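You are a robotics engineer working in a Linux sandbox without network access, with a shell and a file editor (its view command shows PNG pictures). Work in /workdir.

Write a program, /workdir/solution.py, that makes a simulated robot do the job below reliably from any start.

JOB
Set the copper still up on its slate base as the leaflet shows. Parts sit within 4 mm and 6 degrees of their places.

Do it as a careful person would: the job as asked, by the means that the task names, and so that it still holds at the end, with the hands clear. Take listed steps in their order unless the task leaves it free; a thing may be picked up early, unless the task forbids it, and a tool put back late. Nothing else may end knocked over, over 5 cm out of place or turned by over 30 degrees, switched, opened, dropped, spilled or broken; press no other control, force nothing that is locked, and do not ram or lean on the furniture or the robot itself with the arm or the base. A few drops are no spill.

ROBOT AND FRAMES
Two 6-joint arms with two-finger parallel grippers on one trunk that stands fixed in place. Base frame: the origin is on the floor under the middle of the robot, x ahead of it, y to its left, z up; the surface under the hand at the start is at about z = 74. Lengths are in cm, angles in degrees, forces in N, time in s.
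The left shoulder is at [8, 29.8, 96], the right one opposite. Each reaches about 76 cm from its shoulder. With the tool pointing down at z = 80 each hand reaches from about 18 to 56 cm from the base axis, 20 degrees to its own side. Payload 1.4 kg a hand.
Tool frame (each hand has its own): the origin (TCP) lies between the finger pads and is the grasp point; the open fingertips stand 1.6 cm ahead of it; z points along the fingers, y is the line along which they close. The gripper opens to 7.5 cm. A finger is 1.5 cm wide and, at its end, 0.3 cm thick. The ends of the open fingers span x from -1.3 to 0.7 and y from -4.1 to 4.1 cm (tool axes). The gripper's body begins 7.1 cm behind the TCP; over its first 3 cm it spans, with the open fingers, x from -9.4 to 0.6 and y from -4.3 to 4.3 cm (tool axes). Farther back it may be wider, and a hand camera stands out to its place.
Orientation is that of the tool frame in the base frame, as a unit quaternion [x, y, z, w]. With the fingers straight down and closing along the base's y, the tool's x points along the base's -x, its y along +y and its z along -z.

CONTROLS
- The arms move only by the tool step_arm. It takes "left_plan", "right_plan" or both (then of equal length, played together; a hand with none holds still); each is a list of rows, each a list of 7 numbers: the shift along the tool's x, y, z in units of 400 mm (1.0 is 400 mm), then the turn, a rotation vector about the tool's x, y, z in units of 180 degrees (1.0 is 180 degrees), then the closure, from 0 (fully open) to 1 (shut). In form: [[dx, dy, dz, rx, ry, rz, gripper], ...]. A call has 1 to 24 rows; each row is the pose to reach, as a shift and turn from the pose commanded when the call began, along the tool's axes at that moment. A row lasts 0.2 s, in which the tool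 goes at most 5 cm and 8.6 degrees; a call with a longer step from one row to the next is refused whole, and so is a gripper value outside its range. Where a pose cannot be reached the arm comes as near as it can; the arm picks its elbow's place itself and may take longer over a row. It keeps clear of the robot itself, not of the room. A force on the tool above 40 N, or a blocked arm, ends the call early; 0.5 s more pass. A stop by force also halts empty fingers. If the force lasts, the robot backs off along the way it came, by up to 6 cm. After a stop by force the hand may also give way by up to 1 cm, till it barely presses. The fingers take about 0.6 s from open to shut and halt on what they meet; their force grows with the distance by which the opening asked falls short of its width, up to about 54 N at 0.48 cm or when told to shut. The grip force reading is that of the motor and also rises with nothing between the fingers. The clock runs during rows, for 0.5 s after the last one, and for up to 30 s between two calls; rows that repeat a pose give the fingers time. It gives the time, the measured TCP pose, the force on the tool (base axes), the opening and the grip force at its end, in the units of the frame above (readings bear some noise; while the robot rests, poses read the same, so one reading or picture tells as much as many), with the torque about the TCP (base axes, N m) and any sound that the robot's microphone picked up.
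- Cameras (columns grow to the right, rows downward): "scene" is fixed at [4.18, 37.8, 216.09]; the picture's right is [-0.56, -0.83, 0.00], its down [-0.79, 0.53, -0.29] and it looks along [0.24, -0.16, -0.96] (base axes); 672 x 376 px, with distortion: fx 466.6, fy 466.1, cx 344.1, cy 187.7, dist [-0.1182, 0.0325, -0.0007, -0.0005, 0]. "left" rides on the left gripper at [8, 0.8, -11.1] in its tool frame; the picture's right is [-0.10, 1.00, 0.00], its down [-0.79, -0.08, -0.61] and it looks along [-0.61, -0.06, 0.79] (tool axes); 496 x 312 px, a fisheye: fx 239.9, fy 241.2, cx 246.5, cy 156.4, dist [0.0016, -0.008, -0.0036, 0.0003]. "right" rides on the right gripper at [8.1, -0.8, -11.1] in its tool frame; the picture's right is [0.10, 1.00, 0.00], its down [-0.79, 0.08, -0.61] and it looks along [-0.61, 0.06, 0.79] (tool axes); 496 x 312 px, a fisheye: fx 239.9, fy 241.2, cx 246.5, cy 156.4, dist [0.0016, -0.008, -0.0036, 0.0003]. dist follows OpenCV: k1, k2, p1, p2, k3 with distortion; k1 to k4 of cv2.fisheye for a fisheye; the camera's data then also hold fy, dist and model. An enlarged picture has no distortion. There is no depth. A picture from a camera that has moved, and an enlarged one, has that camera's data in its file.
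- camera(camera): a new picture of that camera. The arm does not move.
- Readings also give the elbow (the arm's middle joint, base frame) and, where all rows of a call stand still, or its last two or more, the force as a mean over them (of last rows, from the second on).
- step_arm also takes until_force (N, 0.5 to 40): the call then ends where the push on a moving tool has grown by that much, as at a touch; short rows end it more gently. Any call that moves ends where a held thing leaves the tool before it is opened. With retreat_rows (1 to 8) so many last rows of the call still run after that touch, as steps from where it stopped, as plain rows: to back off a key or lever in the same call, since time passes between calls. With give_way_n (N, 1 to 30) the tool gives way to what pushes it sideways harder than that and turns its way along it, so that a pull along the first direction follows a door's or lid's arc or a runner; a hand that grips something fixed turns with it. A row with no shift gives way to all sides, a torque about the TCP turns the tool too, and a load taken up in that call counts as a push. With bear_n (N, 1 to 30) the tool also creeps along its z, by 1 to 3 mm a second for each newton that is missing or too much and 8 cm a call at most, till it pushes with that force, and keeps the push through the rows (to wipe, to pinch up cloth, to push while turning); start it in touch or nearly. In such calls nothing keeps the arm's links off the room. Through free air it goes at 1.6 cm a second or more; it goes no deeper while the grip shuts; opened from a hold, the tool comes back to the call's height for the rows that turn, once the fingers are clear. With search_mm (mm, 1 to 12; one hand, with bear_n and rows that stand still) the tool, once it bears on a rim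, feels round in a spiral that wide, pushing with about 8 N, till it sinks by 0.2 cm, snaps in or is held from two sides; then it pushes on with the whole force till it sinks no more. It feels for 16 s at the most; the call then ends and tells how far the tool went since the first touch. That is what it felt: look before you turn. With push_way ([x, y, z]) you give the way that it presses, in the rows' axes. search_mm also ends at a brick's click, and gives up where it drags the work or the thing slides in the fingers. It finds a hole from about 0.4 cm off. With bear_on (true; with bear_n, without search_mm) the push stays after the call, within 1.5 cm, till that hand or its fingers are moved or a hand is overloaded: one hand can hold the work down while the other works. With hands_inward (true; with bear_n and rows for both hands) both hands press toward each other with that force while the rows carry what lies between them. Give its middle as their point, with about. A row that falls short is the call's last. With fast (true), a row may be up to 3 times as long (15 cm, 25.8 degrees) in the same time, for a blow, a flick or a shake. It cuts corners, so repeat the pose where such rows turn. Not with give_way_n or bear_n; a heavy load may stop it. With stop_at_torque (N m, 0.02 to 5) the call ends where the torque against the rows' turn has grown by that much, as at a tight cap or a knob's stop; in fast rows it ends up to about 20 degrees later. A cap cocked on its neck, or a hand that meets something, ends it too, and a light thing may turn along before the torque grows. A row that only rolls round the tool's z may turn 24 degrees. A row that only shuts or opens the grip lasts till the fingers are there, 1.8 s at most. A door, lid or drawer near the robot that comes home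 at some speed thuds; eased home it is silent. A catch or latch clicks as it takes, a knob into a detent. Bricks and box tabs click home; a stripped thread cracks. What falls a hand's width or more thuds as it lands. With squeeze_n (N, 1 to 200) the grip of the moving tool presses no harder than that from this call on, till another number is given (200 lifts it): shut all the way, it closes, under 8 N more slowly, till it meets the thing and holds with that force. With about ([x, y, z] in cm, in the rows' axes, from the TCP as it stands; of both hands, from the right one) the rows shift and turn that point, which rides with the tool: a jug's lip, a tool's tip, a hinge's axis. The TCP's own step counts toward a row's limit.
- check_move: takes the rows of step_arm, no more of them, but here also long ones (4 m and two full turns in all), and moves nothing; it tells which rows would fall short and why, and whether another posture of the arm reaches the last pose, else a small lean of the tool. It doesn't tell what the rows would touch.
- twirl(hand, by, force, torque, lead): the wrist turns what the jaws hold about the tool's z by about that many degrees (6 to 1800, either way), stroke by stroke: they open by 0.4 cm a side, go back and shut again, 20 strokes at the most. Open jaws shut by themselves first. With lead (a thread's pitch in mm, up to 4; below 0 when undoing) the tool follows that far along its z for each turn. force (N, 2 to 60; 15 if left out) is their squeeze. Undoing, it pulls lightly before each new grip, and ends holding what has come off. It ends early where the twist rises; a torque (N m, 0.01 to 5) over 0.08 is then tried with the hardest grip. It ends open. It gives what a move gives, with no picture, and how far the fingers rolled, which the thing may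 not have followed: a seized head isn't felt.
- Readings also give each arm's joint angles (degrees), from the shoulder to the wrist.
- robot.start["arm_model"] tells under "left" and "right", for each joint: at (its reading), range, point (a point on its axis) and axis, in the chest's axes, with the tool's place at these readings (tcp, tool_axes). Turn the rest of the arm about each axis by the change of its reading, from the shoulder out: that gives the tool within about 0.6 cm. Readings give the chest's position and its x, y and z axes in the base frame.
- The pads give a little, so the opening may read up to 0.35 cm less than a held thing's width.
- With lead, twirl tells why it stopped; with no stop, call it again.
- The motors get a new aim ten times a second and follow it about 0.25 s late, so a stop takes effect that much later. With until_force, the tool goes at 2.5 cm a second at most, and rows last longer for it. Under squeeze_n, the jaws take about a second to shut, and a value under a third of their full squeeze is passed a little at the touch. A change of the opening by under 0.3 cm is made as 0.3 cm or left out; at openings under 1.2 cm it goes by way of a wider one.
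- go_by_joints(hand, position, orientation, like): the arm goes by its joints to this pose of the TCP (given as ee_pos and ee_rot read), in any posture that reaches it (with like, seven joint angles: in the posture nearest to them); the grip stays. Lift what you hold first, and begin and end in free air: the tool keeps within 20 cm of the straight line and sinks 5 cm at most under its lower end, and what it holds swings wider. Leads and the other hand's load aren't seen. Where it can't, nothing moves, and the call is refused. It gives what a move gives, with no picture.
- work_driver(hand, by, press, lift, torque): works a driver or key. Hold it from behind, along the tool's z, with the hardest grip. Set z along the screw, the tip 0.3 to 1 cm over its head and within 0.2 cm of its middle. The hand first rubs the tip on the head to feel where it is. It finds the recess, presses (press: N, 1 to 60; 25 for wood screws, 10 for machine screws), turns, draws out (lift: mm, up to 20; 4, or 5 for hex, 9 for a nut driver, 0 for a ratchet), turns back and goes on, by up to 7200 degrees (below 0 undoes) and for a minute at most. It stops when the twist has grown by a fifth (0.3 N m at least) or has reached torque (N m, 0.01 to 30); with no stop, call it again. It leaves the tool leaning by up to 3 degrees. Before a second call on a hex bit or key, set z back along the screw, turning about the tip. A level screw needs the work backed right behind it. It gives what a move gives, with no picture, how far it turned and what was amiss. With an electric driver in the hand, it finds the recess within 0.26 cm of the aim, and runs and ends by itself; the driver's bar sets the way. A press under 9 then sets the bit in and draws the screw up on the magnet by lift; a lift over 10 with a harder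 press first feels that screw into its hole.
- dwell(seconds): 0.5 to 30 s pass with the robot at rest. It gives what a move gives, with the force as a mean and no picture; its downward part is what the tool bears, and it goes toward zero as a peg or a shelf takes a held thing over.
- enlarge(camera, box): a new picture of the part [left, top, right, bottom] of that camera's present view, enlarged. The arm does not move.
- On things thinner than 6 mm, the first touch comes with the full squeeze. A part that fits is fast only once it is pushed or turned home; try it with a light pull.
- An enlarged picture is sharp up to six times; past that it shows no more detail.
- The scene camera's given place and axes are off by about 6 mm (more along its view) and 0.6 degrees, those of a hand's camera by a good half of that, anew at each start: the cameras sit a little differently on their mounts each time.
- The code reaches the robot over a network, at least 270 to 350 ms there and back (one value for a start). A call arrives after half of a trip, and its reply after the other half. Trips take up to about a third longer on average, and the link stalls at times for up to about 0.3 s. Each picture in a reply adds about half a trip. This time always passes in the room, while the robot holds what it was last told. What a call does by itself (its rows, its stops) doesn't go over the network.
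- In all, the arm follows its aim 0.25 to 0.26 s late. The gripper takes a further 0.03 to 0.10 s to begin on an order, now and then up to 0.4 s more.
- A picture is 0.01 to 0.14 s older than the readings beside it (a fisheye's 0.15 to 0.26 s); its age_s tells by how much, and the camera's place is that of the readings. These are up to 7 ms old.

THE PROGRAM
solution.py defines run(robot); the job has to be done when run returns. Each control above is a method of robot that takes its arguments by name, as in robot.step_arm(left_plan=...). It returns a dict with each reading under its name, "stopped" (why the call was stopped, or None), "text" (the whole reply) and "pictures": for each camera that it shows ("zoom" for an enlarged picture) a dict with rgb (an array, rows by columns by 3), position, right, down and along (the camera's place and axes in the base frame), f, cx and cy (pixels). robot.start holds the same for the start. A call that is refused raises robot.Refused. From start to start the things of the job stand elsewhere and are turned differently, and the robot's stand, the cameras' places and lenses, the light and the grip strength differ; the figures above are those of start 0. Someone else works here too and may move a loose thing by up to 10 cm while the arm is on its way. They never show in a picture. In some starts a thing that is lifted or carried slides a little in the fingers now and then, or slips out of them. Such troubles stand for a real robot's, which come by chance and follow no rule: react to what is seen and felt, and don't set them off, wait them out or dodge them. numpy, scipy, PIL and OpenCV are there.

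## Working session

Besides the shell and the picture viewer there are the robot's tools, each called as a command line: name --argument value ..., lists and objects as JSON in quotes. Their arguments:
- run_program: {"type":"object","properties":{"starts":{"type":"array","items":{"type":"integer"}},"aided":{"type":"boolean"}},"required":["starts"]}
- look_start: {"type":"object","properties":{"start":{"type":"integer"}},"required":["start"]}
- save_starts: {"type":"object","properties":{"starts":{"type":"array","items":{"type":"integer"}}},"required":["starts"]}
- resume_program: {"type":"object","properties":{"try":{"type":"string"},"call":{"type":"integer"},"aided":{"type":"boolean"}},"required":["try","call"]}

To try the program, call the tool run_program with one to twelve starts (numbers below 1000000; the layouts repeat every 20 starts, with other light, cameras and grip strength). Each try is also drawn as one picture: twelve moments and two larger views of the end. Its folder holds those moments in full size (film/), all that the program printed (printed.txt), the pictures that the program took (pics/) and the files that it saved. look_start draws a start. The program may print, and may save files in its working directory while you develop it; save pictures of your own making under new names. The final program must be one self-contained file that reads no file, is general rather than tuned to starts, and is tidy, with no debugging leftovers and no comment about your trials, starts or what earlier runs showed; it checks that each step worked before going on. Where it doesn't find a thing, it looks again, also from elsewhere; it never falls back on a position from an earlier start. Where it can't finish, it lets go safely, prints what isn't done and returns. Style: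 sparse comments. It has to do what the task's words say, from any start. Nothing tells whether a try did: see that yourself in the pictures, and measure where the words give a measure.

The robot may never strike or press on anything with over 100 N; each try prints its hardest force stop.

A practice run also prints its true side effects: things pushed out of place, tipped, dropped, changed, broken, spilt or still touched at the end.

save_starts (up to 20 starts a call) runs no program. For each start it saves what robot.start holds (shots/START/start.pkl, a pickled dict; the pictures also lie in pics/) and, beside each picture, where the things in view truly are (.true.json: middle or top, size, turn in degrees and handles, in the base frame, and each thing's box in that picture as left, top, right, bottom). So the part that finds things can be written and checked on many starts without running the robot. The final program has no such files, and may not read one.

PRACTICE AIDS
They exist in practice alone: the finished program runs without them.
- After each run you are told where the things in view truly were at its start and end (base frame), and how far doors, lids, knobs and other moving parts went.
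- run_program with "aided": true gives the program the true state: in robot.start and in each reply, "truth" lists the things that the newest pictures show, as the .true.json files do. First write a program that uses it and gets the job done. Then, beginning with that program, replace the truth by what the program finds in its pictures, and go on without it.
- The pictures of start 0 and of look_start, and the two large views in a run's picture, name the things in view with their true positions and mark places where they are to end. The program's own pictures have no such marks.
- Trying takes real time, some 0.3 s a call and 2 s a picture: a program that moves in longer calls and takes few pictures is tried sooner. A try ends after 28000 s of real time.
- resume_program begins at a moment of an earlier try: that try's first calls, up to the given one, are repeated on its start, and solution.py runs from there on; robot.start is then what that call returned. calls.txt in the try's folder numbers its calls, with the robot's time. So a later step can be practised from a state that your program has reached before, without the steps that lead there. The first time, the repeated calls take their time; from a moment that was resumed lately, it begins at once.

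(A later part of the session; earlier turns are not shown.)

```bash
cd /workdir; cat src/a_kin.py src/b_solids.py
```

```text
"""Sets up the copper still: finds the parts by their outlines and seats each under camera guidance."""
from functools import cached_property, lru_cache

import cv2
import numpy as np
from scipy.spatial import ConvexHull
from scipy.spatial.transform import Rotation

cv2.setNumThreads(1)
rad = np.radians
norm = np.linalg.norm
UP = np.array([0.0, 0.0, 1.0])
TABLE = 74.0
HOOK = []  # dev
def note(*a): [h(*a) for h in HOOK]  # dev


# ---------------------------------------------------------------- poses (4 x 4, cm)

def unit(v):
    v = np.asarray(v, float)
    return v / np.maximum(norm(v, axis=-1, keepdims=True), 1e-12)


def shift(v):
    v = np.asarray(v, float)
    T = np.zeros(v.shape[:-1] + (4, 4)) + np.eye(4)
    T[..., :3, 3] = v
    return T


def turn(axis, angle):
    T = shift(np.zeros(np.shape(angle) + (3,)))
    j, k = (axis + 1) % 3, (axis + 2) % 3
    T[..., j, j] = T[..., k, k] = np.cos(angle)
    T[..., k, j] = np.sin(angle)
    T[..., j, k] = -np.sin(angle)
    return T


def pose(R, p):
    T = shift(p)
    T[..., :3, :3] = R
    return T


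def inv(T):
    R = np.swapaxes(T[..., :3, :3], -1, -2)
    return pose(R, -(R @ T[..., :3, 3:])[..., 0])


def apply(T, points):
    return np.asarray(points, float) @ np.swapaxes(T[..., :3, :3], -1, -2) + (T[..., None, :3, 3] if T.ndim > 2 else T[:3, 3])


def nudge(T, twist):
    """T turned about its own origin by twist[:3] and shifted by twist[3:], both in the outer axes."""
    twist = np.asarray(twist, float)
    return pose(Rotation.from_rotvec(twist[..., :3]).as_matrix() @ T[..., :3, :3], T[..., :3, 3] + twist[..., 3:])


def gap(A, B):
    """The twist that nudges A onto B."""
    R = B[..., :3, :3] @ np.swapaxes(A[..., :3, :3], -1, -2)
    return np.concatenate([Rotation.from_matrix(R).as_rotvec(), B[..., :3, 3] - A[..., :3, 3]], -1)


def angle(a, b):
    return np.degrees(np.arccos(np.clip((unit(a) * unit(b)).sum(-1), -1, 1)))


# ---------------------------------------------------------------- arm kinematics

SIDE = {"left": 1.0, "right": -1.0}
UPPER, FORE, FORE_UP, LINK = 26.4, np.hypot(24.5, 6.0), np.arctan2(6.0, 24.5), 7.4
WRIST = np.array([-4.4, 0.0, -16.63])
FLIP = np.diag([-1.0, 1.0, -1.0, 1.0])
Q_LO = rad([-140, -88, 14, -88, -88, -118])
Q_HI = rad([140, 118, 175, 88, 88, 118])


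def aim(heading, tilt):
    """The tool leaning by tilt from straight down toward heading, its fingers closing level."""
    return turn(2, heading) @ turn(1, -np.asarray(tilt, float)) @ FLIP


def links(side, q):
    """Shoulder, elbow and the two wrist joints, and the pitch of the link between these."""
    a, q2, q4, q5 = np.moveaxis(q, -1, 0)[:4]
    fore = q2 + q4 - np.pi / 2
    pitch = fore + q5 - np.pi / 2
    r = np.cumsum([2 + 0 * a, UPPER * np.sin(q2), FORE * np.cos(FORE_UP - fore), -LINK * np.sin(pitch)], 0)
    z = np.cumsum([96 + 0 * a, UPPER * np.cos(q2), FORE * np.sin(FORE_UP - fore), -LINK * np.cos(pitch)], 0)
    return np.stack([6 + r * np.cos(a), 30 * side + r * np.sin(a), z], -1), pitch


def fk(side, q):
    points, pitch = links(side, q)
    R = turn(2, q[..., 0]) @ turn(1, pitch) @ turn(0, q[..., 4]) @ turn(2, q[..., 5]) @ FLIP
    return shift(points[3]) @ R @ shift(-WRIST)


def ik(side, T):
    """Joints for a tool pose, and the stretch (cm) that is left in the arm."""
    w = T[..., :3, 3] + T[..., :3, :3] @ WRIST - [6, 30 * side, 96]
    a = np.arctan2(w[..., 1], w[..., 0])
    M = turn(2, -a) @ T @ FLIP
    pitch = np.arctan2(M[..., 0, 2], M[..., 2, 2])
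    r = np.hypot(w[..., 0], w[..., 1]) - 2 + LINK * np.sin(pitch)
    z = w[..., 2] + LINK * np.cos(pitch)
    d = np.hypot(r, z)
    bend = np.arccos(np.clip((d * d - UPPER ** 2 - FORE ** 2) / (2 * UPPER * FORE), -1, 1))
    q2 = np.arctan2(r, z) - np.arctan2(FORE * np.sin(bend), UPPER + FORE * np.cos(bend))
    q4 = bend + FORE_UP
    return np.stack([a, q2, q4, pitch - q2 - q4 + np.pi, -np.arcsin(np.clip(M[..., 1, 2], -1, 1)),
                     np.arctan2(M[..., 1, 0], M[..., 1, 1])], -1), UPPER + FORE - d
from a_kin import *  # dev


# ---------------------------------------------------------------- solids
# outline() lists points on the edges seen from an eye, each as place, tangent and outward direction.
# hits() tells which of the rays from P to P + D pass through the solid. skin() lists points on it.

def spread(lengths, step):
    """Even samples along several stretches: the index of each sample's stretch, and its fraction of it."""
    n = (np.asarray(lengths) / step + 0.6).astype(int)
    k = np.repeat(np.arange(len(n)), n)
    return k, (np.arange(len(k)) - (np.cumsum(n) - n)[k] + 0.5) / n[k]


class Lathe:
    """Turned about z; the closed profile of radii and heights runs anticlockwise."""

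    def __init__(self, *profile, at=(0, 0, 0)):
        self.at = np.array(at, float)
        self.p = np.reshape(profile, (-1, 2)).astype(float)
        self.d = np.roll(self.p, -1, 0) - self.p
        self.n = unit(self.d[:, ::-1] * [1, -1])
        self.n[np.abs(self.n[:, 0]) < 1e-4, 0] = 1e-4
        self.c = (self.n * self.p).sum(1)
        a = np.arange(16)[:, None] * np.pi / 8
        r, z = self.p.T
        self.corners = np.stack([r * np.cos(a), r * np.sin(a), z + 0 * a], -1).reshape(-1, 3) + self.at

    def outline(self, eye, step):
        eye = eye - self.at
        rho = max(np.hypot(*eye[:2]), 1e-6)
        k, t = spread(2 * np.pi * self.p[:, 0], step)
        a, p, m, n = 2 * np.pi * t, self.p[k], self.n[k - 1], self.n[k]
        sight = np.column_stack([rho * np.cos(a), eye[2] + 0 * a]) - p
        front = 1 * ((m * sight).sum(1) > 0) + ((n * sight).sum(1) > 0)
        keep = np.where(front == 1, m[:, 0] * n[:, 1] > m[:, 1] * n[:, 0], (front == 2) & ((m * n).sum(1) < 0.8))
        circles = np.column_stack([a, p, 0 * p, unit(m + n), 1 + 0 * a])[keep]
        cos = (self.c - self.n[:, 1] * eye[2]) / (self.n[:, 0] * rho)
        k, t = spread(norm(self.d, axis=1) * (np.abs(cos) < 1) * (self.n[:, 0] > 0), step)
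        sides = np.column_stack([np.arccos(cos[k].clip(-1, 1)), self.p[k] + t[:, None] * self.d[k], unit(self.d[k]), self.n[k], 0 * t])
        a, r, z, tr, tz, nr, nz, level = np.vstack([circles, sides, sides * ([-1] + 7 * [1])]).T
        a = a + np.arctan2(eye[1], eye[0])
        c, s = np.cos(a), np.sin(a)
        return np.column_stack([np.column_stack([r * c, r * s, z]) + self.at,
                                tr * c - level * s, tr * s + level * c, tz, nr * c, nr * s, nz])

    def hits(self, P, D):
        P = P - self.at
        nr, nz = self.n[:, :1], self.n[:, 1:]
        e, g = self.c[:, None] - nz * P[:, 2], nz * D[:, 2]
        pp, pd, dd = (P[:, :2] ** 2).sum(1), (P[:, :2] * D[:, :2]).sum(1), (D[:, :2] ** 2).sum(1)
        A, B, C = nr ** 2 * dd - g * g + 1e-14, nr ** 2 * pd + e * g, nr ** 2 * pp - e * e
        disc = B * B - A * C
        t = (-B + np.sqrt(np.maximum(disc, 0)) * np.array([1, -1])[:, None, None]) / A
        r = np.sqrt(np.maximum(pp + t * (2 * pd + t * dd), 0)) - self.p[:, :1]
        z = P[:, 2] + t * D[:, 2] - self.p[:, 1:]
        s = r * self.d[:, :1] + z * self.d[:, 1:]
        ok = (disc > 0) & (t > 0) & (t < 1) & (s >= 0) & (s <= (self.d ** 2).sum(1)[:, None])
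        return (ok & (np.abs(r * nr + z * nz) < 0.01)).any((0, 1))

    def skin(self, step):
        k, t = spread(norm(self.d, axis=1), step)
        p = np.vstack([self.p, self.p[k] + t[:, None] * self.d[k]])
        k, t = spread(2 * np.pi * p[:, 0], step)
        return np.column_stack([p[k, 0] * np.cos(2 * np.pi * t), p[k, 0] * np.sin(2 * np.pi * t), p[k, 1]]) + self.at


class Hull:
    """The convex solid around some corners."""

    def __init__(self, corners):
        self.corners = np.array(corners, float)
        hull = ConvexHull(self.corners)
        normals = hull.equations[:, :3]
        self.planes = np.unique(hull.equations.round(6), axis=0)
        self.a, self.b, self.m, self.n = np.swapaxes(
            [(*self.corners[np.delete(hull.simplices[i], k)], normals[i], normals[j])
             for i, near in enumerate(hull.neighbors) for k, j in enumerate(near)
             if i < j and normals[i] @ normals[j] < 0.999], 0, 1)

    def outline(self, eye, step):
        front = 1 * ((self.m * (eye - self.a)).sum(1) > 0) + ((self.n * (eye - self.a)).sum(1) > 0)
        keep = (front == 1) | ((front == 2) & ((self.m * self.n).sum(1) < 0.5))
        d = self.b - self.a
        k, t = spread(norm(d, axis=1) * keep, step)
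        return np.hstack([self.a[k] + t[:, None] * d[k], unit(d)[k], unit(self.m + self.n)[k]])

    def hits(self, P, D):
        rate = D @ self.planes[:, :3].T + 1e-12
        t = -(P @ self.planes[:, :3].T + self.planes[:, 3]) / rate
        return np.where(rate < 0, t, 0).max(1).clip(0) < np.where(rate > 0, t, 1).min(1).clip(None, 1)

    def skin(self, step):
        k, t = spread(norm(self.b - self.a, axis=1), step)
        return np.vstack([self.corners, self.a[k] + t[:, None] * (self.b - self.a)[k]])

    def distance(self, P):
        return (self.planes[:, :3].astype(np.float32) @ P.T + self.planes[:, 3:].astype(np.float32)).max(0)


class Tube:
    """A round tube along a polyline."""

    def __init__(self, points, radius):
        p = np.array(points, float).reshape(-1, 3)
        self.a, self.d, self.r = p[:-1], np.diff(p, axis=0), radius
        self.s = np.r_[0, np.cumsum(norm(self.d, axis=1))]
        self.corners = (p[:, None] + radius * np.vstack([np.eye(3), -np.eye(3)])).reshape(-1, 3)

    def outline(self, eye, step):
        s = spread(self.s[-1:], step)[1] * self.s[-1]
        k = np.searchsorted(self.s, s) - 1
        T = unit(self.d[k])
        P = self.a[k] + T * (s - self.s[k])[:, None]
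        out = unit(np.cross(T, eye - P))
        return np.vstack([np.hstack([P + self.r * o, T, o]) for o in (out, -out)])

    def hits(self, P, D):
        dd, aa, ad = (D * D).sum(1)[:, None], (self.d ** 2).sum(1), D @ self.d.T
        wd = (P * D).sum(1)[:, None] - D @ self.a.T
        wa = P @ self.d.T - (self.a * self.d).sum(1)
        ww = (P * P).sum(1)[:, None] - 2 * P @ self.a.T + (self.a ** 2).sum(1)
        s = ((wa * dd - wd * ad) / (aa * dd - ad * ad + 1e-9)).clip(0, 1)
        t = ((s * ad - wd) / dd).clip(0, 1)
        return (ww + t * t * dd + s * s * aa + 2 * (t * wd - s * wa - s * t * ad) < self.r ** 2).any(1)

    def skin(self, step):
        return np.vstack([self.outline(np.array(eye), step)[:, :3] for eye in ([0, 0, 99], [0, 99, 0], [0, 99, 99], [0, -99, 99])])


def box(x, y, z, yaw=0.0):
    return Hull(apply(turn(2, rad(yaw)), [[a, b, c] for a in x for b in y for c in z]))


def thinned(points, step):
    return points[np.unique((points / step).round(), axis=0, return_index=True)[1]]


class Shape:
    """Some solids that move as one."""

    def __init__(self, *solids):
        self.solids = solids
        self.corners = np.vstack([s.corners for s in solids])
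        self.low, self.high = self.corners.min(0), self.corners.max(0)
        self.middle = (self.low + self.high) / 2
        self.radius = norm(self.corners - self.middle, axis=1).max()

    @cached_property
    def skin(self):
        return thinned(np.vstack([s.skin(0.4) for s in self.solids]), 0.4)

    def hides(self, points, eye):
        points = points + 0.1 * unit(eye - points)
        D = eye - points
        t = (((self.middle - points) * D).sum(1) / (D * D).sum(1)).clip(0, 1)
        hidden = norm(points + t[:, None] * D - self.middle, axis=1) < self.radius
        if hidden.any():
            hidden[hidden] = np.any([s.hits(points[hidden], D[hidden]) for s in self.solids], 0)
        return hidden

    def outline(self, eye, step):
        rows = np.vstack([s.outline(eye, step) for s in self.solids])
        return rows[~self.hides(rows[:, :3] + 0.03 * rows[:, 6:], eye)]
```

```bash
cd /workdir; cat src/c_match.py src/d_parts.py
```

```text
from b_solids import *  # dev


# ---------------------------------------------------------------- matching shapes to pictures
# Poses here are in the camera's axes; blockers are (shape, pose) pairs that may stand in front.

OPPONENT = np.array([[0.33, 0.6, 0.3], [0.33, -0.6, 0.3], [0.33, 0.0, -0.6]], np.float32)


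def sample(image, at):
    at = np.asarray(at, np.float32)
    return cv2.remap(image, at.reshape(len(at), -1, 2), None, cv2.INTER_LINEAR).reshape(at.shape[:-1] + image.shape[2:])


def doubled(n):
    return np.column_stack([n[:, 0] ** 2 - n[:, 1] ** 2, 2 * n[:, 0] * n[:, 1]])


class Match:
    """A fitted pose, with how much of the outline the picture bears out and the normal equations there."""

    def __init__(self, T, score=0.0, count=0, H=None, b=None):
        self.T, self.score, self.count, self.H, self.b = T, score, count, H, b


class Picture:
    def __init__(self, shot):
        self.rgb = shot["rgb"].astype(np.float32)
        self.f, self.centre = shot["f"], np.array([shot["cx"], shot["cy"]])
        self.size = np.array(self.rgb.shape[1::-1])
        self.levels = {}

    def edges(self, level):
        """The squared gradient with its angle doubled, and the value that counts as a faint edge."""
        if level not in self.levels:
            tone = self.rgb @ OPPONENT
            for _ in range(level):
                tone = cv2.pyrDown(tone)
            tone = cv2.GaussianBlur(tone, (0, 0), 0.6 if level else 0.9)
            gx, gy = (cv2.Scharr(tone, cv2.CV_32F, *d, scale=1 / 32) for d in ((1, 0), (0, 1)))
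            field = np.dstack([(gx * gx - gy * gy).sum(2), 2 * (gx * gy).sum(2)])
            self.levels[level] = field, np.clip(8 * np.median(norm(field[::3, ::3], axis=2)), 2 + 2 * level, 12)
        return self.levels[level]

    def project(self, X):
        return X[..., :2] / np.maximum(X[..., 2:], 0.1) * self.f + self.centre

    def shows(self, X, blockers, border=3):
        u = self.project(X)
        ok = ((u > border) & (u < self.size - 1 - border)).all(1) & (X[:, 2] > 1)
        for shape, T in blockers:
            back = inv(T)
            ok[ok] = ~shape.hides(apply(back, X[ok]), back[:3, 3])
        return ok

    def scale(self, shape, T):
        return self.f / max(apply(T, shape.middle)[2], 5)

    def contour(self, shape, T, blockers, step):
        """The visible outline: pixels, their normals, and how a twist moves them along these."""
        rows = shape.outline(inv(T)[:3, 3], step / self.scale(shape, T))
        X, t = apply(T, rows[:, :3]), rows[:, 3:6] @ T[:3, :3].T
        ok = self.shows(X + 0.03 * rows[:, 6:] @ T[:3, :3].T, blockers)
        X, t = X[ok], t[ok]
        n = unit(t[:, :2] * X[:, 2:] - X[:, :2] * t[:, 2:])[:, ::-1] * [1, -1]
        g = np.column_stack([n, -(n * X[:, :2]).sum(1) / X[:, 2]]) * self.f / X[:, 2:]
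        return self.project(X), n, np.hstack([np.cross(X - T[:3, 3], g), g])

    def crossings(self, u, n, reach, level):
        """Offsets and strengths of the clearest edges along each normal."""
        field, faint = self.edges(level)
        s = np.arange(-int(reach / 2 ** level) - 2, int(reach / 2 ** level) + 3)
        at = u[:, None] / 2 ** level + s[:, None] * n[:, None]
        along = 1.5 * n[:, None, ::-1] * [1, -1]
        m = sum(sample(field, at + k * along) for k in (-1, 0, 1)) / 3
        m = np.sqrt(np.maximum((m * doubled(n)[:, None]).sum(2), 0))
        a, b, c = m[:, :-2], m[:, 1:-1], m[:, 2:]
        strength = ((b >= a) & (b > c)) * b * b / (b * b + faint)
        offset = (s[1:-1] + np.clip(0.5 * (a - c) / (a - 2 * b + c - 1e-6), -1, 1)) * 2 ** level
        best = np.argsort(-strength, 1)[:, :6]
        return np.take_along_axis(offset, best, 1), np.take_along_axis(strength, best, 1)

    def slide(self, u, n, spread_px, level, count):
        """The shifts at which an outline lies best on the picture's edges."""
        field, faint = self.edges(level)
        u, reach = u / 2 ** level, int(min(3 * spread_px, self.size[0]) / 2 ** level) + 2
        low = np.floor(u.min(0)).astype(int)
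        w, h = np.ceil(u.max(0)).astype(int) - low + 1
        template = np.zeros((h, w, 2), np.float32)
        np.add.at(template, tuple((np.round(u).astype(int) - low).T[::-1]), doubled(n) / len(u))
        crop = cv2.warpAffine(field, np.column_stack([np.eye(2), reach - low]), (int(w + 2 * reach), int(h + 2 * reach)))
        crop = cv2.GaussianBlur(crop / (norm(crop, axis=2, keepdims=True) + 3 * faint).astype(np.float32), (0, 0), 0.8)
        d = np.mgrid[-reach:reach + 1, -reach:reach + 1][::-1].transpose(1, 2, 0) * 2 ** level
        score = cv2.matchTemplate(crop, template, cv2.TM_CCORR) - 0.008 * ((d / spread_px) ** 2).sum(2)
        peaks = (score >= cv2.dilate(score, np.ones((5, 5)))) & (score >= score.max() - 0.25 * abs(score.max()))
        return d[peaks][np.argsort(-score[peaks])[:count]]

    def polish(self, shape, T, guess, stiffness, blockers, step, widths, level, starts):
        """Draws the outline onto the edges within ever narrower widths, from several starting twists."""
        u, n, J = self.contour(shape, T, blockers, step)
        if len(u) < 12:
            return Match(T)
        offset, strength = self.crossings(u, n, 2.5 * widths[0] + np.abs(J @ starts.T).max(), level)
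        off, x = gap(guess, T), starts.copy()
        worth = min(1, 40 / len(u))
        for width in widths:
            r = offset - (x @ J.T)[..., None]
            k = strength * np.exp(-0.5 * (r / width) ** 2)
            total = k.sum(2)
            w = total / (total + 0.15) * worth / width ** 2
            H = np.einsum("hn,ni,nj->hij", w, J, J, optimize=True)
            b = (w * (k * offset).sum(2) / (total + 1e-9)) @ J
            x = np.linalg.solve(H + stiffness, (b - stiffness @ off)[..., None])[..., 0]
        r = offset - (x @ J.T)[..., None]
        score = (strength * np.exp(-0.5 * (r / (1.3 * width)) ** 2)).max(2).mean(1)
        best = np.argmax(score - 0.004 * (((x + off) @ stiffness) * (x + off)).sum(1))
        return Match(nudge(T, x[best]), score[best], len(u) * step, H[best], b[best] - H[best] @ x[best])

    def fit(self, shape, guess, cov, blockers=(), tries=2):
        scale = self.scale(shape, guess)
        size = scale * shape.radius
        step = np.clip(min(size, 250) / 22, 2.5, 8)
        u, n, J = self.contour(shape, guess, blockers, step)
        if len(u) < 12:
            return Match(guess)
        stiffness = np.linalg.inv(cov + 1e-8 * np.eye(6))
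        doubt = np.sqrt(np.percentile(((J @ cov) * J).sum(1), 90))
        level = int(np.clip(np.log2(max(min(size / 22, doubt), 1)), 0, 3))
        middle = apply(guess, shape.middle)
        shifts = self.slide(u, n, doubt, level, tries) if doubt > 2 else [(0, 0)]
        ray = np.r_[0, 0, 0, unit(middle)]
        depths = np.linspace(-1, 1, 5)[:, None] * ray * min(1.5 * np.sqrt(ray @ cov @ ray), 0.1 * norm(middle))
        fine = np.hypot(0.6, 0.012 * scale)
        coarse = max(np.clip(doubt, 0, size / 25), 1.3 * fine)
        found = []
        for du, dv in shifts:
            m = Match(nudge(guess, [0, 0, 0, du / scale, dv / scale, 0]))
            for widths, lev, starts in ((np.geomspace(coarse, max(coarse / 2.5, fine), 7), max(level - 1, 0), depths),
                                        (np.geomspace(max(coarse / 2.5, 1.5 * fine), fine, 6), 0, np.zeros((1, 6)))):
                m = self.polish(shape, m.T, guess, stiffness, blockers, step, widths, lev, starts)
            found.append(m)
        return max(found, key=lambda m: m.score - 0.004 * gap(guess, m.T) @ stiffness @ gap(guess, m.T))
from c_match import *  # dev


# ---------------------------------------------------------------- the kit
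# Each part's origin is the middle of its foot.

def slab():
    return Hull(np.vstack([box((a - 13, 13 - a), (b - 6, 6 - b), (.15 + c, 1.8 - c)).corners for a, b, c in .13 * (1 - np.eye(3))]))


def ring(r, x):
    return Lathe(r, 1.8, 2.48, 1.8, 2.48, 2.35, 2.4, 2.5, r + .15, 2.5, r, 2.35, at=(x, 0, 0))


def tripod(h):
    return Shape(Lathe(2.72, 0, 2.96, 0, 2.96, .8, 2.59, .8, 2.59, .08),
                 Lathe(2.34, h - .9, 2.96, h - .9, 2.96, h, 2.49, h, 2.34, h - .15),
                 *[box((2.62, 2.92), (-.42, .42), (.8, h - .9), yaw) for yaw in (30, 150, 270)])


def knob(foot, z):
    return Lathe(0, foot, .25, foot, .25, z - 1.2, .54, z - 1.2, .65, z - 1.07, .65, z - .1, .54, z, 0, z)


def helix():
    t = np.linspace(0, 5, 91)
    r = 2.05 * np.minimum(1, np.minimum(t, 5 - t) / 0.34)
    return Tube(np.column_stack([r * np.cos(2 * np.pi * t), r * np.sin(2 * np.pi * t), 1.93 + 1.03 * t]), 0.29)


def hole(r, x):
    return Lathe(r, 1.9, r + .1, 1.9, r + .1, 1.91, r, 2, at=(x, 0, 0))


NECK = np.array([[-5.8, 0, 5.68], [-2.5, 0, 6.29], [2.85, 0, 5.53], [5.9, 0, 3.93], [6.5, 0, 2.9], [6.5, 0, 1.5]])

SHAPES = {
    "base": Shape(slab(), ring(1.88, -6.5), ring(1.68, 6.5)),
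    "rest": Shape(box((-8.49, 8.49), (-2.2, 2.2), (0, 1.38)), box((-7.89, -5.11), (-1.39, 1.39), (1.38, 4.7))),
    "block": Shape(box((-9.5, 9.5), (-2.8, 2.8), (0, 2)), hole(.56, -7), hole(.37, 0), hole(.32, 7.5)),
    "burner": Shape(Lathe(0, 0, 1.68, 0, 1.8, .12, 1.8, 2, 1.6, 2.2, .5, 2.58, .5, 3.09, .33, 3.09, .33, 3.57, 0, 3.57)),
    "bottle": Shape(Lathe(0, 0, 1.54, 0, 1.6, .06, 1.6, 3.52, 1.4, 4.12, .85, 4.51, .85, 5.51, .68, 5.51, .55, 5.34,
                          .55, 4.25, 0, 4.25)),
    "funnel": Shape(Lathe(.3, 0, .38, 0, .49, .12, .49, 1.11, .92, 1.11, .92, 1.43, 1.85, 2.53, 1.85, 3.37, 1.74, 3.37,
                          1.74, 2.55, .3, .9)),
    "low tripod": tripod(5.4),
    "tall tripod": tripod(9.8),
    "pot": Shape(Lathe(0, 0, 2.18, 0, 2.22, .7, 3.16, .7, 3.94, 1.45, 4.29, 2.53, 4.29, 3.01, 3.95, 4.14, 2.85, 5.28,
                       2.85, 6.49, 2.89, 6.49, 2.89, 6.7, 2.67, 6.7, 2.67, 5.28, 2.26, 5.28, 2.26, 1, 0, 1)),
    "bucket": Shape(Lathe(0, 0, 2.18, 0, 2.22, .68, 2.81, .68, 2.81, 6.82, 2.86, 6.82, 2.86, 7.04, 2.64, 7.04, 2.64, .85, 0, .85)),
    "steam plate": Shape(Lathe(0, 0, 2.45, 0, 2.45, .25, 0, .25), knob(.25, 2.7)),
    "coil": Shape(Lathe(0, 0, .15, 0, .29, .25, .29, 1.61, 1.19, 1.61, 1.19, 1.78, 0, 1.78), helix(),
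                  Lathe(0, 7, .29, 7, .84, 7.8, .84, 9.8, .71, 9.8, .56, 9.6, .56, 8.6, 0, 8.6)),
    "column": Shape(Lathe(2.17, 0, 2.39, 0, 2.58, .79, 2.82, .79, 2.82, 5.63, 2.86, 5.63, 2.86, 5.85, 2.65, 5.85,
                          2.65, 1.75, 2.17, 1.75)),
    "basket": Shape(Lathe(0, 0, 2.33, 0, 2.45, .19, 2.45, 2.2, 2.34, 2.2, 2.34, 1.89, 0, 1.89), knob(1.89, 4.52)),
    "dome": Shape(Lathe(0, 0, 2.38, 0, 2.6, .8, 2.86, .8, 2.95, 1.64, 2.95, 2.14, 2.61, 3.07, 1.82, 3.87, 1.14, 4.33,
                        .85, 4.63, .85, 5.8, .72, 5.8, .55, 5.54, .55, 4.5, 0, 4.5)),
    "pipe": Shape(Lathe(0, 3.3, .48, 3.3, .48, 4.3, .85, 4.3, .85, 4.8, .74, 4.8, .74, 7.2, .43, 7.2, .29, 7.08, .29, 6, 0, 6,
                        at=(-6.5, 0, 0)), Tube(NECK, 0.58),
                  Lathe(0, 0, .48, 0, .48, 1, .84, 1, .84, 1.5, 0, 1.5, at=(6.5, 0, 0))),
    "thermometer": Shape(Lathe(0, 0, .12, 0, .24, .19, .24, 1.39, 1.48, 1.39, 1.6, 1.5, 1.6, 2.59, 1.43, 2.7, 0, 2.7)),
}

# In the leaflet's order: what a part sits on, where on that, how far it sinks in from the first touch,
# and how far above its seat it is free to move sideways.
STEPS = {
    "burner": ("base", (-6.5, 0, 1.8), 0.7, 0.7),
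    "bottle": ("base", (6.5, 0, 1.8), 0.7, 0.7),
    "funnel": ("bottle", (0, 0, 4.4), 1.1, 1.1),
    "low tripod": ("base", (-6.5, 0, 1.8), 0.7, 3.6),
    "tall tripod": ("base", (6.5, 0, 1.8), 0.7, 7.8),
    "pot": ("low tripod", (0, 0, 4.7), 0.7, 0.7),
    "bucket": ("tall tripod", (0, 0, 9.12), 0.7, 0.7),
    "steam plate": ("pot", (0, 0, 5.28), 1.4, 1.4),
    "coil": ("bucket", (0, 0, -0.8), 1.6, 7.9),
    "column": ("pot", (0, 0, 5.9), 0.8, 2.1),
    "basket": ("column", (0, 0, 1.75), 4.1, 4.1),
    "dome": ("column", (0, 0, 5.05), 0.8, 1.2),
    "pipe": ("dome", (0, 0, 4.8), 1.0, 1.0),
    "thermometer": ("pipe", (-6.5, 0, 5.8), 1.4, 1.4),
}

STEMS = {"funnel": 1.11, "coil": 1.61, "thermometer": 1.39}

# Heights at which a part can be pinched, each with its width there and a reluctance.
GRIPS = {
    "burner": [(2.1, 3.6, 0)],
    "bottle": [(2.9, 3.2, 0), (5.5, 1.7, 1)],
    "funnel": [(3.1, 3.7, 0)],
    "low tripod": [(5.1, 5.9, 0)],
    "tall tripod": [(9.5, 5.9, 0)],
    "pot": [(6.4, 5.7, 0)],
    "bucket": [(6.0, 5.6, 0)],
    "steam plate": [(2.3, 1.3, 0)],
    "coil": [(9.1, 1.7, 0)],
    "column": [(4.8, 5.6, 0)],
    "basket": [(4.2, 1.3, 0)],
    "dome": [(5.7, 1.7, 0), (2.1, 5.9, 2)],
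    "pipe": [(6.3, 1.5, 1)],
    "thermometer": [(2.35, 3.2, 0), (2.8, 3.2, 1)],
}


# ---------------------------------------------------------------- the hand, in the tool's axes

OPEN = 7.5
PAD = np.array([-0.15, 0.0, 0.8])
FINGER_EDGE = np.array([[.63, 1.5, -3], [.6, .76, -1.15], [.61, .26, 1.56], [.53, 0, 1.6], [-.53, 0, 1.52], [-1.71, 0, .21], [-3.45, 0, -2.5]])
FINGERTIPS = Shape(*[Tube((FINGER_EDGE + [0, OPEN / 2, 0]) * [1, side, 1], 0.0) for side in (1, -1)])


@lru_cache(maxsize=None)
def hand(width, grow=0.0):
    """Two hulls for each finger, then the body and the motor."""
    def blade(way, *rows):
        return Hull([[x + grow * np.sign(x), way * (width / 2 + y), z + grow]
                     for z, back, thick in rows for x in (back, .62) for y in (-grow, thick + grow)])
    kink = (-1.15, -2.6, .76)
    fingers = [blade(way, kink, *rows) for way in (1, -1)
               for rows in ([(1.58, -.53, .27), (.21, -1.71, .52)], [(-4.5, -4.8, 2.1), (-6.4, -4.8, 2.3)])]
    half = max(width / 2 + 2.4, 4.4)
    return Shape(*fingers, box((-9.4, .8), (-half, half), (-10, -6)), box((-7.4, -1.4), (-3, 3), (-19, -10)))


@lru_cache(maxsize=None)
def hand_hulls(side, width):
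    lens = apply(shift([8.75, 0.8 * side, -12.05]) @ turn(1, rad(-37.6)), box(*[(-1.15, 1.15)] * 3).corners)
    return [*hand(width).solids, Hull([*lens, [-1, .5, -12], [-1, -.5, -12], [-1, 0, -13]])]


@lru_cache(maxsize=None)
def hand_points(side, width):
    hulls = hand_hulls(side, width)
    return np.vstack([thinned(np.vstack([s.skin(1.5) for s in hulls[:4]]), 0.5), thinned(np.vstack([s.skin(2.5) for s in hulls[4:]]), 1)])
```

```bash
cd /workdir; cat src/e_belief.py src/f_room.py src/g_see.py
```

```text
from d_parts import *  # dev


# ---------------------------------------------------------------- what is known, and how well
# One Kalman filter holds the errors of both arms and the poses of all things.

def carry(origin, to):
    """Turns a twist about one point into the same motion about another."""
    x, y, z = to - origin
    M = np.eye(6)
    M[3:, :3] = [[0, z, -y], [-z, 0, x], [y, -x, 0]]
    return M


def both(T):
    return np.kron(np.eye(2), T[:3, :3])


def doubt(tilt, yaw, level, height):
    return np.array([rad(tilt), rad(tilt), rad(yaw), level, level, height])


class Belief:
    def __init__(self):
        self.P, self.members = np.zeros((0, 0)), []

    def add(self, member, sigma):
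        self.members.append(member)
        self.P = np.pad(self.P, (0, len(sigma))) + np.diag(np.r_[np.zeros(len(self.P)), sigma] ** 2)
        return np.arange(len(self.P) - len(sigma), len(self.P))

    def loosen(self, slots, sigma, keep=1.0):
        self.P[slots] *= keep
        self.P[:, slots] *= keep
        self.P[slots, slots] += np.square(sigma)

    def derive(self, slots, J):
        self.P[slots] = J @ self.P
        self.P[:, slots] = self.P @ J.T

    def rows(self, slots, J):
        full = np.zeros((6, len(self.P)))
        full[:, slots] = J
        return full

    def correct(self, predict, match, floor):
        """predict() gives a pose and its derivative by the state; match is the evidence on that pose."""
        total = np.zeros(len(self.P))
        for _ in range(2):
            T, J = predict()
            PJ = self.P @ J.T
            gain = PJ @ np.linalg.inv(np.eye(6) + match.H @ (J @ PJ + floor))
            step = gain @ (match.b + match.H @ (gap(T, match.T) + J @ total)) - total
            total += step
            for member in self.members:
                member.absorb(step[member.slots])
        self.P -= gain @ match.H @ PJ.T
        self.P = (self.P + self.P.T) / 2


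class Thing:
    """Its pose T is in the room's axes, or in the tool's while an arm holds it."""

    def __init__(self, belief, name, shape):
        self.belief, self.name, self.shape = belief, name, shape
        self.T, self.holder, self.known = np.eye(4), None, False
        self.slots = belief.add(self, np.zeros(6))

    def absorb(self, twist):
        self.T = nudge(self.T, twist)

    def put(self, T, sigma):
        self.T, self.holder, self.known = T, None, True
        self.belief.loosen(self.slots, sigma, keep=0)

    def loosen(self, sigma):
        self.belief.loosen(self.slots, sigma)

    def pass_to(self, arm):
        """From now on it goes with this arm, or with the room if there is none."""
        self.T, J = relative(arm.frame(arm.tool), self.frame()) if arm else self.frame()
        self.belief.derive(self.slots, J)
        (arm or self.holder).load, self.holder = arm and self, arm

    @property
    def world(self):
        return self.holder.tool() @ self.T if self.holder else self.T

    @property
    def middle(self):
        return apply(self.world, self.shape.middle)

    def frame(self):
        if not self.holder:
            return self.T, self.belief.rows(self.slots, np.eye(6))
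        tool, J = self.holder.frame(self.holder.tool)
        T = tool @ self.T
        return T, carry(tool[:3, 3], T[:3, 3]) @ J + self.belief.rows(self.slots, both(tool))


def relative(frame, other):
    """The other frame seen from the first, with its derivative by the state."""
    (A, JA), (B, JB) = frame, other
    return inv(A) @ B, both(A).T @ (JB - carry(A[:3, 3], B[:3, 3]) @ JA)


# ---------------------------------------------------------------- arms

PLAY = rad([0.2, 0.2, 0.2, 0.2, 0.25, 0.25])
ERRORS = np.r_[PLAY, rad([1.5, 3, 3, 3, 3, 3]),     # play and zero offset of each joint
               rad([1, 1, 1]), 0.5, 0.5, 0.5,       # the hand's twist in the arm's plane
               0.6, 0.6, 0.6, rad([1, 1]),          # the shoulder's place, sag with reach
               rad([0.4, 0.4, 0.4]), 0.25, 0.25, 0.7]  # the camera on its mount
FRICTION = rad([0.3, 1.1, -1.0, 0.7, 0.6, 0.6])


class Stopped(Exception):
    """A step could not be carried through."""


def camera_pose(shot):
    return pose(Rotation.from_matrix(np.transpose([shot["right"], shot["down"], shot["along"]])).as_matrix(), shot["position"])


class Arm:
    def __init__(self, robot, belief, name):
        self.robot, self.belief, self.name, self.side = robot, belief, name, SIDE[name]
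        self.e = np.zeros(len(ERRORS))
        self.slots = belief.add(self, ERRORS)
        self.read(robot.start)
        self.command, self.droop = self.reading, np.zeros(6)
        self.closure, self.squeeze, self.load = 0.0, 25.0, None
        self.lens = robot.start["pictures"][name]
        self.mount = inv(self.reading) @ camera_pose(self.lens)

    def read(self, reply):
        self.reading = pose(Rotation.from_quat(reply[self.name + "_ee_rot"]).as_matrix(), reply[self.name + "_ee_pos"])
        self.q = ik(self.side, self.reading)[0]
        self.width = float(np.clip(reply[self.name + "_width"], 0, OPEN))

    def absorb(self, change):
        self.e = self.e + change

    def offsets(self, q, e):
        sag = np.stack([np.sin(q[..., 1]) - 0.5, np.sin(q[..., 1] + q[..., 2]) - 0.8], -1) * e[..., 21:23]
        return e[..., :6] + e[..., 6:12] + sag @ np.eye(6)[1:3]

    def twist(self, q, e):
        R = turn(2, q[..., 0])[..., :3, :3]
        return np.concatenate([(R @ e[..., 12:15, None])[..., 0], (R @ e[..., 15:18, None])[..., 0] + e[..., 18:21]], -1)

    def tool(self, q=None, e=None):
        """Where the tool truly is at these joint readings."""
        q, e = self.q if q is None else q, self.e if e is None else e
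        return nudge(fk(self.side, q + self.offsets(q, e)), self.twist(q, e))

    def camera(self, q=None, e=None):
        return self.tool(q, e) @ self.mount @ nudge(np.eye(4), (self.e if e is None else e)[..., 23:])

    def frame(self, of):
        T = of()
        return T, self.belief.rows(self.slots, gap(T, of(e=self.e + 1e-4 * np.eye(len(self.e)))).T / 1e-4)

    def solve(self, T):
        """The joint readings at which the tool is truly at T, and the room (degrees) left to the nearest limit."""
        q = ik(self.side, T)[0]
        q, stretch = ik(self.side, nudge(T, -self.twist(q - self.offsets(q, self.e), self.e)))
        q = q - self.offsets(q - self.offsets(q, self.e), self.e)
        room = np.degrees(np.minimum(q - Q_LO - rad([0, 0, 12, 0, 0, 0]), Q_HI - q).min(-1))
        return q, np.minimum(room, (stretch - 0.25) * 8)

    def play(self, Q, **options):
        """Sends the arm through these joint readings, one to a row."""
        before = self.q
        poses = fk(self.side, np.asarray(Q) + self.droop)
        for chunk in np.array_split(poses, -(-len(poses) // 24)):
            step = gap(np.eye(4), inv(self.command) @ chunk)
            rows = np.column_stack([step[:, 3:] / 40, step[:, :3] / np.pi, np.full(len(step), self.closure)])
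            reply = self.robot.step_arm(**{self.name + "_plan": rows.tolist()}, squeeze_n=self.squeeze, **options)
            self.read(reply)
            self.command = chunk[-1]
            if reply["stopped"]:
                self.command, self.droop = self.reading, np.zeros(6)
                break
        keep = 0.95 * np.exp(-np.abs(self.q - before).max() / rad(15))
        self.belief.loosen(self.slots[:6], PLAY * np.sqrt(1 - keep ** 2), keep)
        self.e[:6] *= keep
        if reply["stopped"]:
            raise Stopped(reply["stopped"])

    @property
    def aimed(self):
        return ik(self.side, self.command)[0] - self.droop

    def rows_to(self, start, goal, pace):
        steps = np.abs(gap(*(fk(self.side, np.linspace(start, goal, 21))[k:k + 20] for k in (0, 1))))
        n = int(30 * max(norm(steps[:, 3:], axis=1).max() / 4.6, norm(steps[:, :3], axis=1).max() / rad(8)) / pace) + 1
        t = np.arange(1, n + 1) / n
        return start + np.outer(t - 0.5 * np.sin(2 * np.pi * t) / (2 * np.pi), goal - start)

    @staticmethod
    def shaken(Q, lead):
        """The rows with a fading shake from the given row on, which frees the joints from their friction."""
        Q = np.vstack([Q, np.tile(Q[-1], (max(7, lead + 9 - len(Q)), 1))])
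        k = np.arange(len(Q))
        return Q + np.outer((k >= lead) * np.where(k // 2 % 2, 1, -1) * np.minimum(1, k[::-1] / 5.6), FRICTION)

    def follow(self, path, settle=False):
        path = [self.aimed, *path]
        Q = np.vstack([self.rows_to(a, b, 0.7 if self.load else 1) for a, b in zip(path, path[1:])])
        self.play(self.shaken(Q, len(Q)) if settle else np.vstack([Q, Q[-1:]]))

    def glide(self, goal, speed=0.35):
        """Moves the tool along a straight line and lets it settle there."""
        start = self.tool(self.aimed)
        twist = gap(start, goal)
        n = int(max(norm(twist[3:]) / speed, norm(twist[:3]) / rad(3))) + 1
        Q, room = self.solve(nudge(start, np.outer(np.arange(1, n + 1) / n, twist)))
        if room[-1] < -1.5:
            raise Stopped("out of reach")
        self.play(self.shaken(Q, 0))
        self.droop = self.droop + 0.5 * (Q[-1] - self.q).clip(-rad(0.5), rad(0.5))

    def grip(self, width, squeeze=25.0):
        self.closure, self.squeeze = float(np.clip(1 - width / OPEN, 0, 1)), squeeze
        self.play([self.aimed] * 2)

    def enlarge(self, points):
        """A picture of the part of the camera's view that holds these points."""
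        X = apply(inv(self.camera()), points)
        u = unit(X[:, :2]) * np.arctan2(norm(X[:, :2], axis=1), X[:, 2])[:, None] * self.lens["f"]
        u = u + [self.lens["cx"], self.lens["cy"]]
        size = np.array(self.lens["rgb"].shape[1::-1])
        low = np.clip(u.min(0), 0, size - 60)
        high = np.clip(u.max(0), low + 60, size)
        shot = self.robot.enlarge(camera=self.name, box=[int(v) for v in (*low, *high)])["pictures"]["zoom"]
        self.q = ik(self.side, camera_pose(shot) @ inv(self.mount))[0]
        return Picture(shot)
from e_belief import *  # dev


# ---------------------------------------------------------------- keeping clear

CELL, CORNER, CELLS = 0.5, np.array([0.0, -90.0]), (220, 360)
MARGINS = ((0.5, 0.3), (1.2, 0.8), (2.5, 2.5))
HIT = 100.0
BALL = np.array([[0, 0, -1], [.8, 0, -.6], [-.8, 0, -.6], [0, .8, -.6], [0, -.8, -.6]])


def cell(points):
    i = ((points[..., :2] - CORNER) / CELL + 0.5).astype(int)
    return i[..., 0].clip(0, CELLS[0] - 1), i[..., 1].clip(0, CELLS[1] - 1)


def disc(radius):
    return cv2.getStructuringElement(cv2.MORPH_ELLIPSE, (2 * round(radius / CELL) + 1,) * 2)


def arm_points(arm, q):
    joints = links(arm.side, q + arm.offsets(q, arm.e))[0]
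    along = [joints[1] + t * (joints[2] - joints[1]) for t in np.linspace(0, 1, 6)] + [joints[3]]
    return (np.stack(along, -2)[..., None, :] + 4.5 * BALL).reshape(q.shape[:-1] + (-1, 3))


class Room:
    """How high things stand over each spot of the table, widened by three margins."""

    def __init__(self, ground, clouds):
        tops = np.zeros(CELLS, np.float32)
        for cloud in sorted(clouds, key=lambda c: c[:, 2].max()):
            corners = cv2.convexHull(((cloud[:, 1::-1] - CORNER[::-1]) / CELL * 16).astype(np.int32))
            cv2.fillConvexPoly(tops, corners, float(cloud[:, 2].max()), cv2.LINE_8, 4)
        self.tops = np.maximum(tops, ground)
        self.maps = [cv2.dilate(self.tops, disc(aside)) + above for aside, above in MARGINS]

    def crowding(self, points):
        """0 where a set of points is well clear, a little where it is near, HIT or more where it touches."""
        i, j = cell(points)
        depth = [(m[i, j] - points[..., 2]).max(-1).clip(0) for m in self.maps]
        return (depth[0] > 0) * (HIT + depth[0]) + 3 * depth[1].clip(0, 1) + 0.4 * depth[2].clip(0, 2.5)

    def arm_crowding(self, arm, q, points):
        held = apply(arm.tool(q), points)
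        x, y, z = np.moveaxis(held, -1, 0)
        trunk = (((x < 17) & (z < 97)) | (np.hypot(x - 6, y - 30 * arm.side) < 11)).any(-1)
        return self.crowding(np.concatenate([held, arm_points(arm, q)], -2)) + HIT * trunk

    def route(self, arm, goal, points, rng):
        """Joint waypoints from where the arm is to the goal; detours lead upward."""
        start = arm.aimed
        ends = self.arm_crowding(arm, np.array([start, goal]), points)

        def cost(path):
            total = 0.0
            for k, (a, b) in enumerate(zip(path, path[1:])):
                length = np.abs(b - a) @ [45, 35, 30, 15, 12, 6]
                t = np.linspace(0, 1, int(length / 1.5) + 3)[1:-1]
                crowd = self.arm_crowding(arm, a + np.outer(t, b - a), points)
                if k == 0 and ends[0] >= HIT:
                    crowd[(t * length < 5) & (crowd <= ends[0] + 0.3)] = 5
                total += crowd.sum() + 0.06 * length + 0.3
            return total

        def raised(q):
            up, bend, pitch = rng.uniform([0, -.4, -.15], [.7, .7, .3]) * rng.uniform(0.15, 1)
            return (q + [rng.normal(0, 0.05), -up, bend, up - bend - pitch, 0, 0]).clip(Q_LO + rad(16), Q_HI - rad(2))

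        best = [start, goal]
        least = cost(best)
        enough = 0.06 * np.abs(goal - start) @ [45, 35, 30, 15, 12, 6] + 2 + 1.5 * ends.clip(0, 5).sum()
        for k in range(150):
            if least < enough or (k >= 40 and least < HIT):
                break
            path = [start, *[raised(start + t * (goal - start)) for t in
                             ([rng.uniform()] if k % 3 == 0 else [rng.uniform(0, .25), rng.uniform(.75, 1)])], goal]
            least, best = min((least, best), (cost(path), path), key=lambda c: c[0])
        if least >= HIT:
            raise Stopped("no clear way")
        return best[1:]
from f_room import *  # dev


SLIDE = np.array([rad(1), rad(6), rad(1), 0.3, 0.03, 0.3])


def ball(centre, radius):
    return centre + radius * unit([[x, y, z] for x in (-1, 0, 1) for y in (-1, 0, 1) for z in (-1, 0, 1)])


class Bench:
    """The arms, the things on the table, and looking at them."""

    def __init__(self, robot):
        self.belief, self.rng = Belief(), np.random.default_rng(0)
        self.arms = [Arm(robot, self.belief, name) for name in SIDE]
        self.things = {name: Thing(self.belief, name, shape) for name, shape in SHAPES.items()}
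        self.ground = np.full(CELLS, TABLE, np.float32)

    def other(self, arm):
        return self.arms[arm is self.arms[0]]

    def room(self, arm=None, without=()):
        clouds = [apply(t.world, s.corners) for t in self.things.values()
                  if t.known and t.holder is not (arm or self) and t not in without for s in t.shape.solids]
        if arm:
            other = self.other(arm)
            clouds += [apply(other.tool(), s.corners) for s in hand_hulls(other.side, OPEN)]
        return Room(self.ground, clouds)

    def body(self, arm):
        points = hand_points(arm.side, round(arm.width * 2) / 2)
        return np.vstack([points, apply(arm.load.T, arm.load.shape.corners[::3])]) if arm.load else points

    def travel(self, arm, q, settle=False):
        arm.follow(self.room(arm).route(arm, q, self.body(arm), self.rng), settle)

    def park(self, arm):
        q = arm.solve(shift([27, 50 * arm.side, 105]) @ aim(0.8 * arm.side, 0.35))[0]
        if np.abs(q - arm.q).max() > rad(10):
            self.travel(arm, q)

    def vantage(self, arm, target, distance, elevation, bearing=None, floor=0):
        """The cost and joints of a pose from which the camera sees the target past the fingers."""
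        n = 700
        azimuth = np.arctan2(target[1] - 30 * arm.side, target[0] - 6)
        heading = azimuth + rad(self.rng.uniform(-95, 95, n))
        steep, off = np.clip(elevation + self.rng.normal(0, 10, n), 2, 88), self.rng.uniform(8, 22, n)
        far = distance * np.exp(self.rng.normal(0.05, 0.2, n))
        T = aim(heading, rad(52.4 + off - steep))
        sight = np.column_stack([np.cos(heading), np.sin(heading), 0 * heading]) * np.cos(rad(steep))[:, None] - np.outer(np.sin(rad(steep)), UP)
        T[:, :3, 3] = target - far[:, None] * sight - T[:, :3, :3] @ arm.mount[:3, 3]
        q, room = arm.solve(T)
        cost = np.abs(steep - elevation) / 8 + 6 * np.abs(np.log(far / distance)) + np.abs(q - arm.q).max(1)
        if bearing is not None:
            cost += 3 * (1 - np.cos(heading - bearing))
        ok = np.flatnonzero((room > 3) & (T[:, 2, 3] > floor))
        ok = ok[np.argsort(cost[ok])[:80]]
        if not len(ok):
            return np.inf, None
        room = self.room(arm)
        line = target - np.linspace(5.5, far[ok], 20).T[..., None] * sight[ok, None]
        cost = cost[ok] + 2 * room.arm_crowding(arm, q[ok], self.body(arm)) + 3 * (room.tops[cell(line)] > line[..., 2]).any(1)
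        return cost.min(), q[ok[cost.argmin()]]

    def blockers(self, arm, but=None):
        back = inv(arm.camera())
        found = [(t.shape, back @ t.world) for t in self.things.values() if t.known and t is not but]
        return found + [(hand(round(a.width, 1), 0.1), back @ a.tool()) for a in self.arms]

    def fit(self, arm, picture, thing, extra=None):
        """The thing's best match near where it is believed to be."""
        T, J = relative(arm.frame(arm.camera), thing.frame())
        cov = J @ self.belief.P @ J.T + self.floor(thing.shape, T)
        if extra is not None:
            R = both(inv(arm.camera()) @ (thing.holder.tool() if thing.holder else np.eye(4)))
            cov = cov + R @ np.diag(np.square(extra)) @ R.T
        return picture.fit(thing.shape, T, cov, self.blockers(arm, thing))

    @staticmethod
    def floor(shape, T):
        """The errors of a match that more edge points don't remove."""
        middle = apply(T, shape.middle)
        M = carry(middle, T[:3, 3])
        cov = np.diag([rad(0.3)] * 3 + [0.015] * 3) ** 2
        cov[3:, 3:] += np.outer(middle, middle) * (0.001 + 0.008 / shape.radius) ** 2
        return M @ cov @ M.T

    def accept(self, arm, thing, match):
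        self.belief.correct(lambda: relative(arm.frame(arm.camera), thing.frame()), match, self.floor(thing.shape, match.T))

    def gauge(self, arm):
        """Finds where the camera sits on the hand from the look of the open fingers."""
        def predict():
            return relative(arm.frame(arm.camera), arm.frame(arm.tool))
        picture = arm.enlarge(apply(arm.tool(), [[0, y, z] for y in (-5.5, 5.5) for z in (-4, 3)]))
        T, cov = predict()[0], np.diag([0.005] * 3 + [0.3] * 3) ** 2
        match = max((picture.fit(FINGERTIPS, nudge(T, [0, 0, 0, 0, 0, d]), cov) for d in np.arange(-2, 2.1, 0.5)), key=lambda m: m.score)
        note("gauge", arm.name, match.score)  # dev
        if match.score > 0.7:
            self.belief.correct(predict, match, self.floor(FINGERTIPS, T))
        return match.score > 0.7

    def see(self, arm, picture, thing):
        """Matches a thing where it is believed to be, or else somewhat off. None if it is hardly in view."""
        match = self.fit(arm, picture, thing)
        if match.count < 120:
            return None
        first = match.score  # dev
        if match.score < 0.62:
            extra = 2 * SLIDE if thing.holder else doubt(3, 6, 0.7, 0.4)
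            wide = self.fit(arm, picture, thing, extra)
            if wide.score > max(match.score + 0.08, 0.5):
                match = wide
                thing.loosen(extra)
        note("see", thing.name, first, match.score, match.count)  # dev
        if match.score < 0.38:
            return False
        self.accept(arm, thing, match)
        return True

    def look(self, arm, points, *things):
        """Takes a picture of the points and tells which of the things are seen in it."""
        picture = arm.enlarge(points)
        seen = {thing: self.see(arm, picture, thing) for thing in things if thing and thing.known}
        note("looked", self, arm)  # dev
        return seen
```

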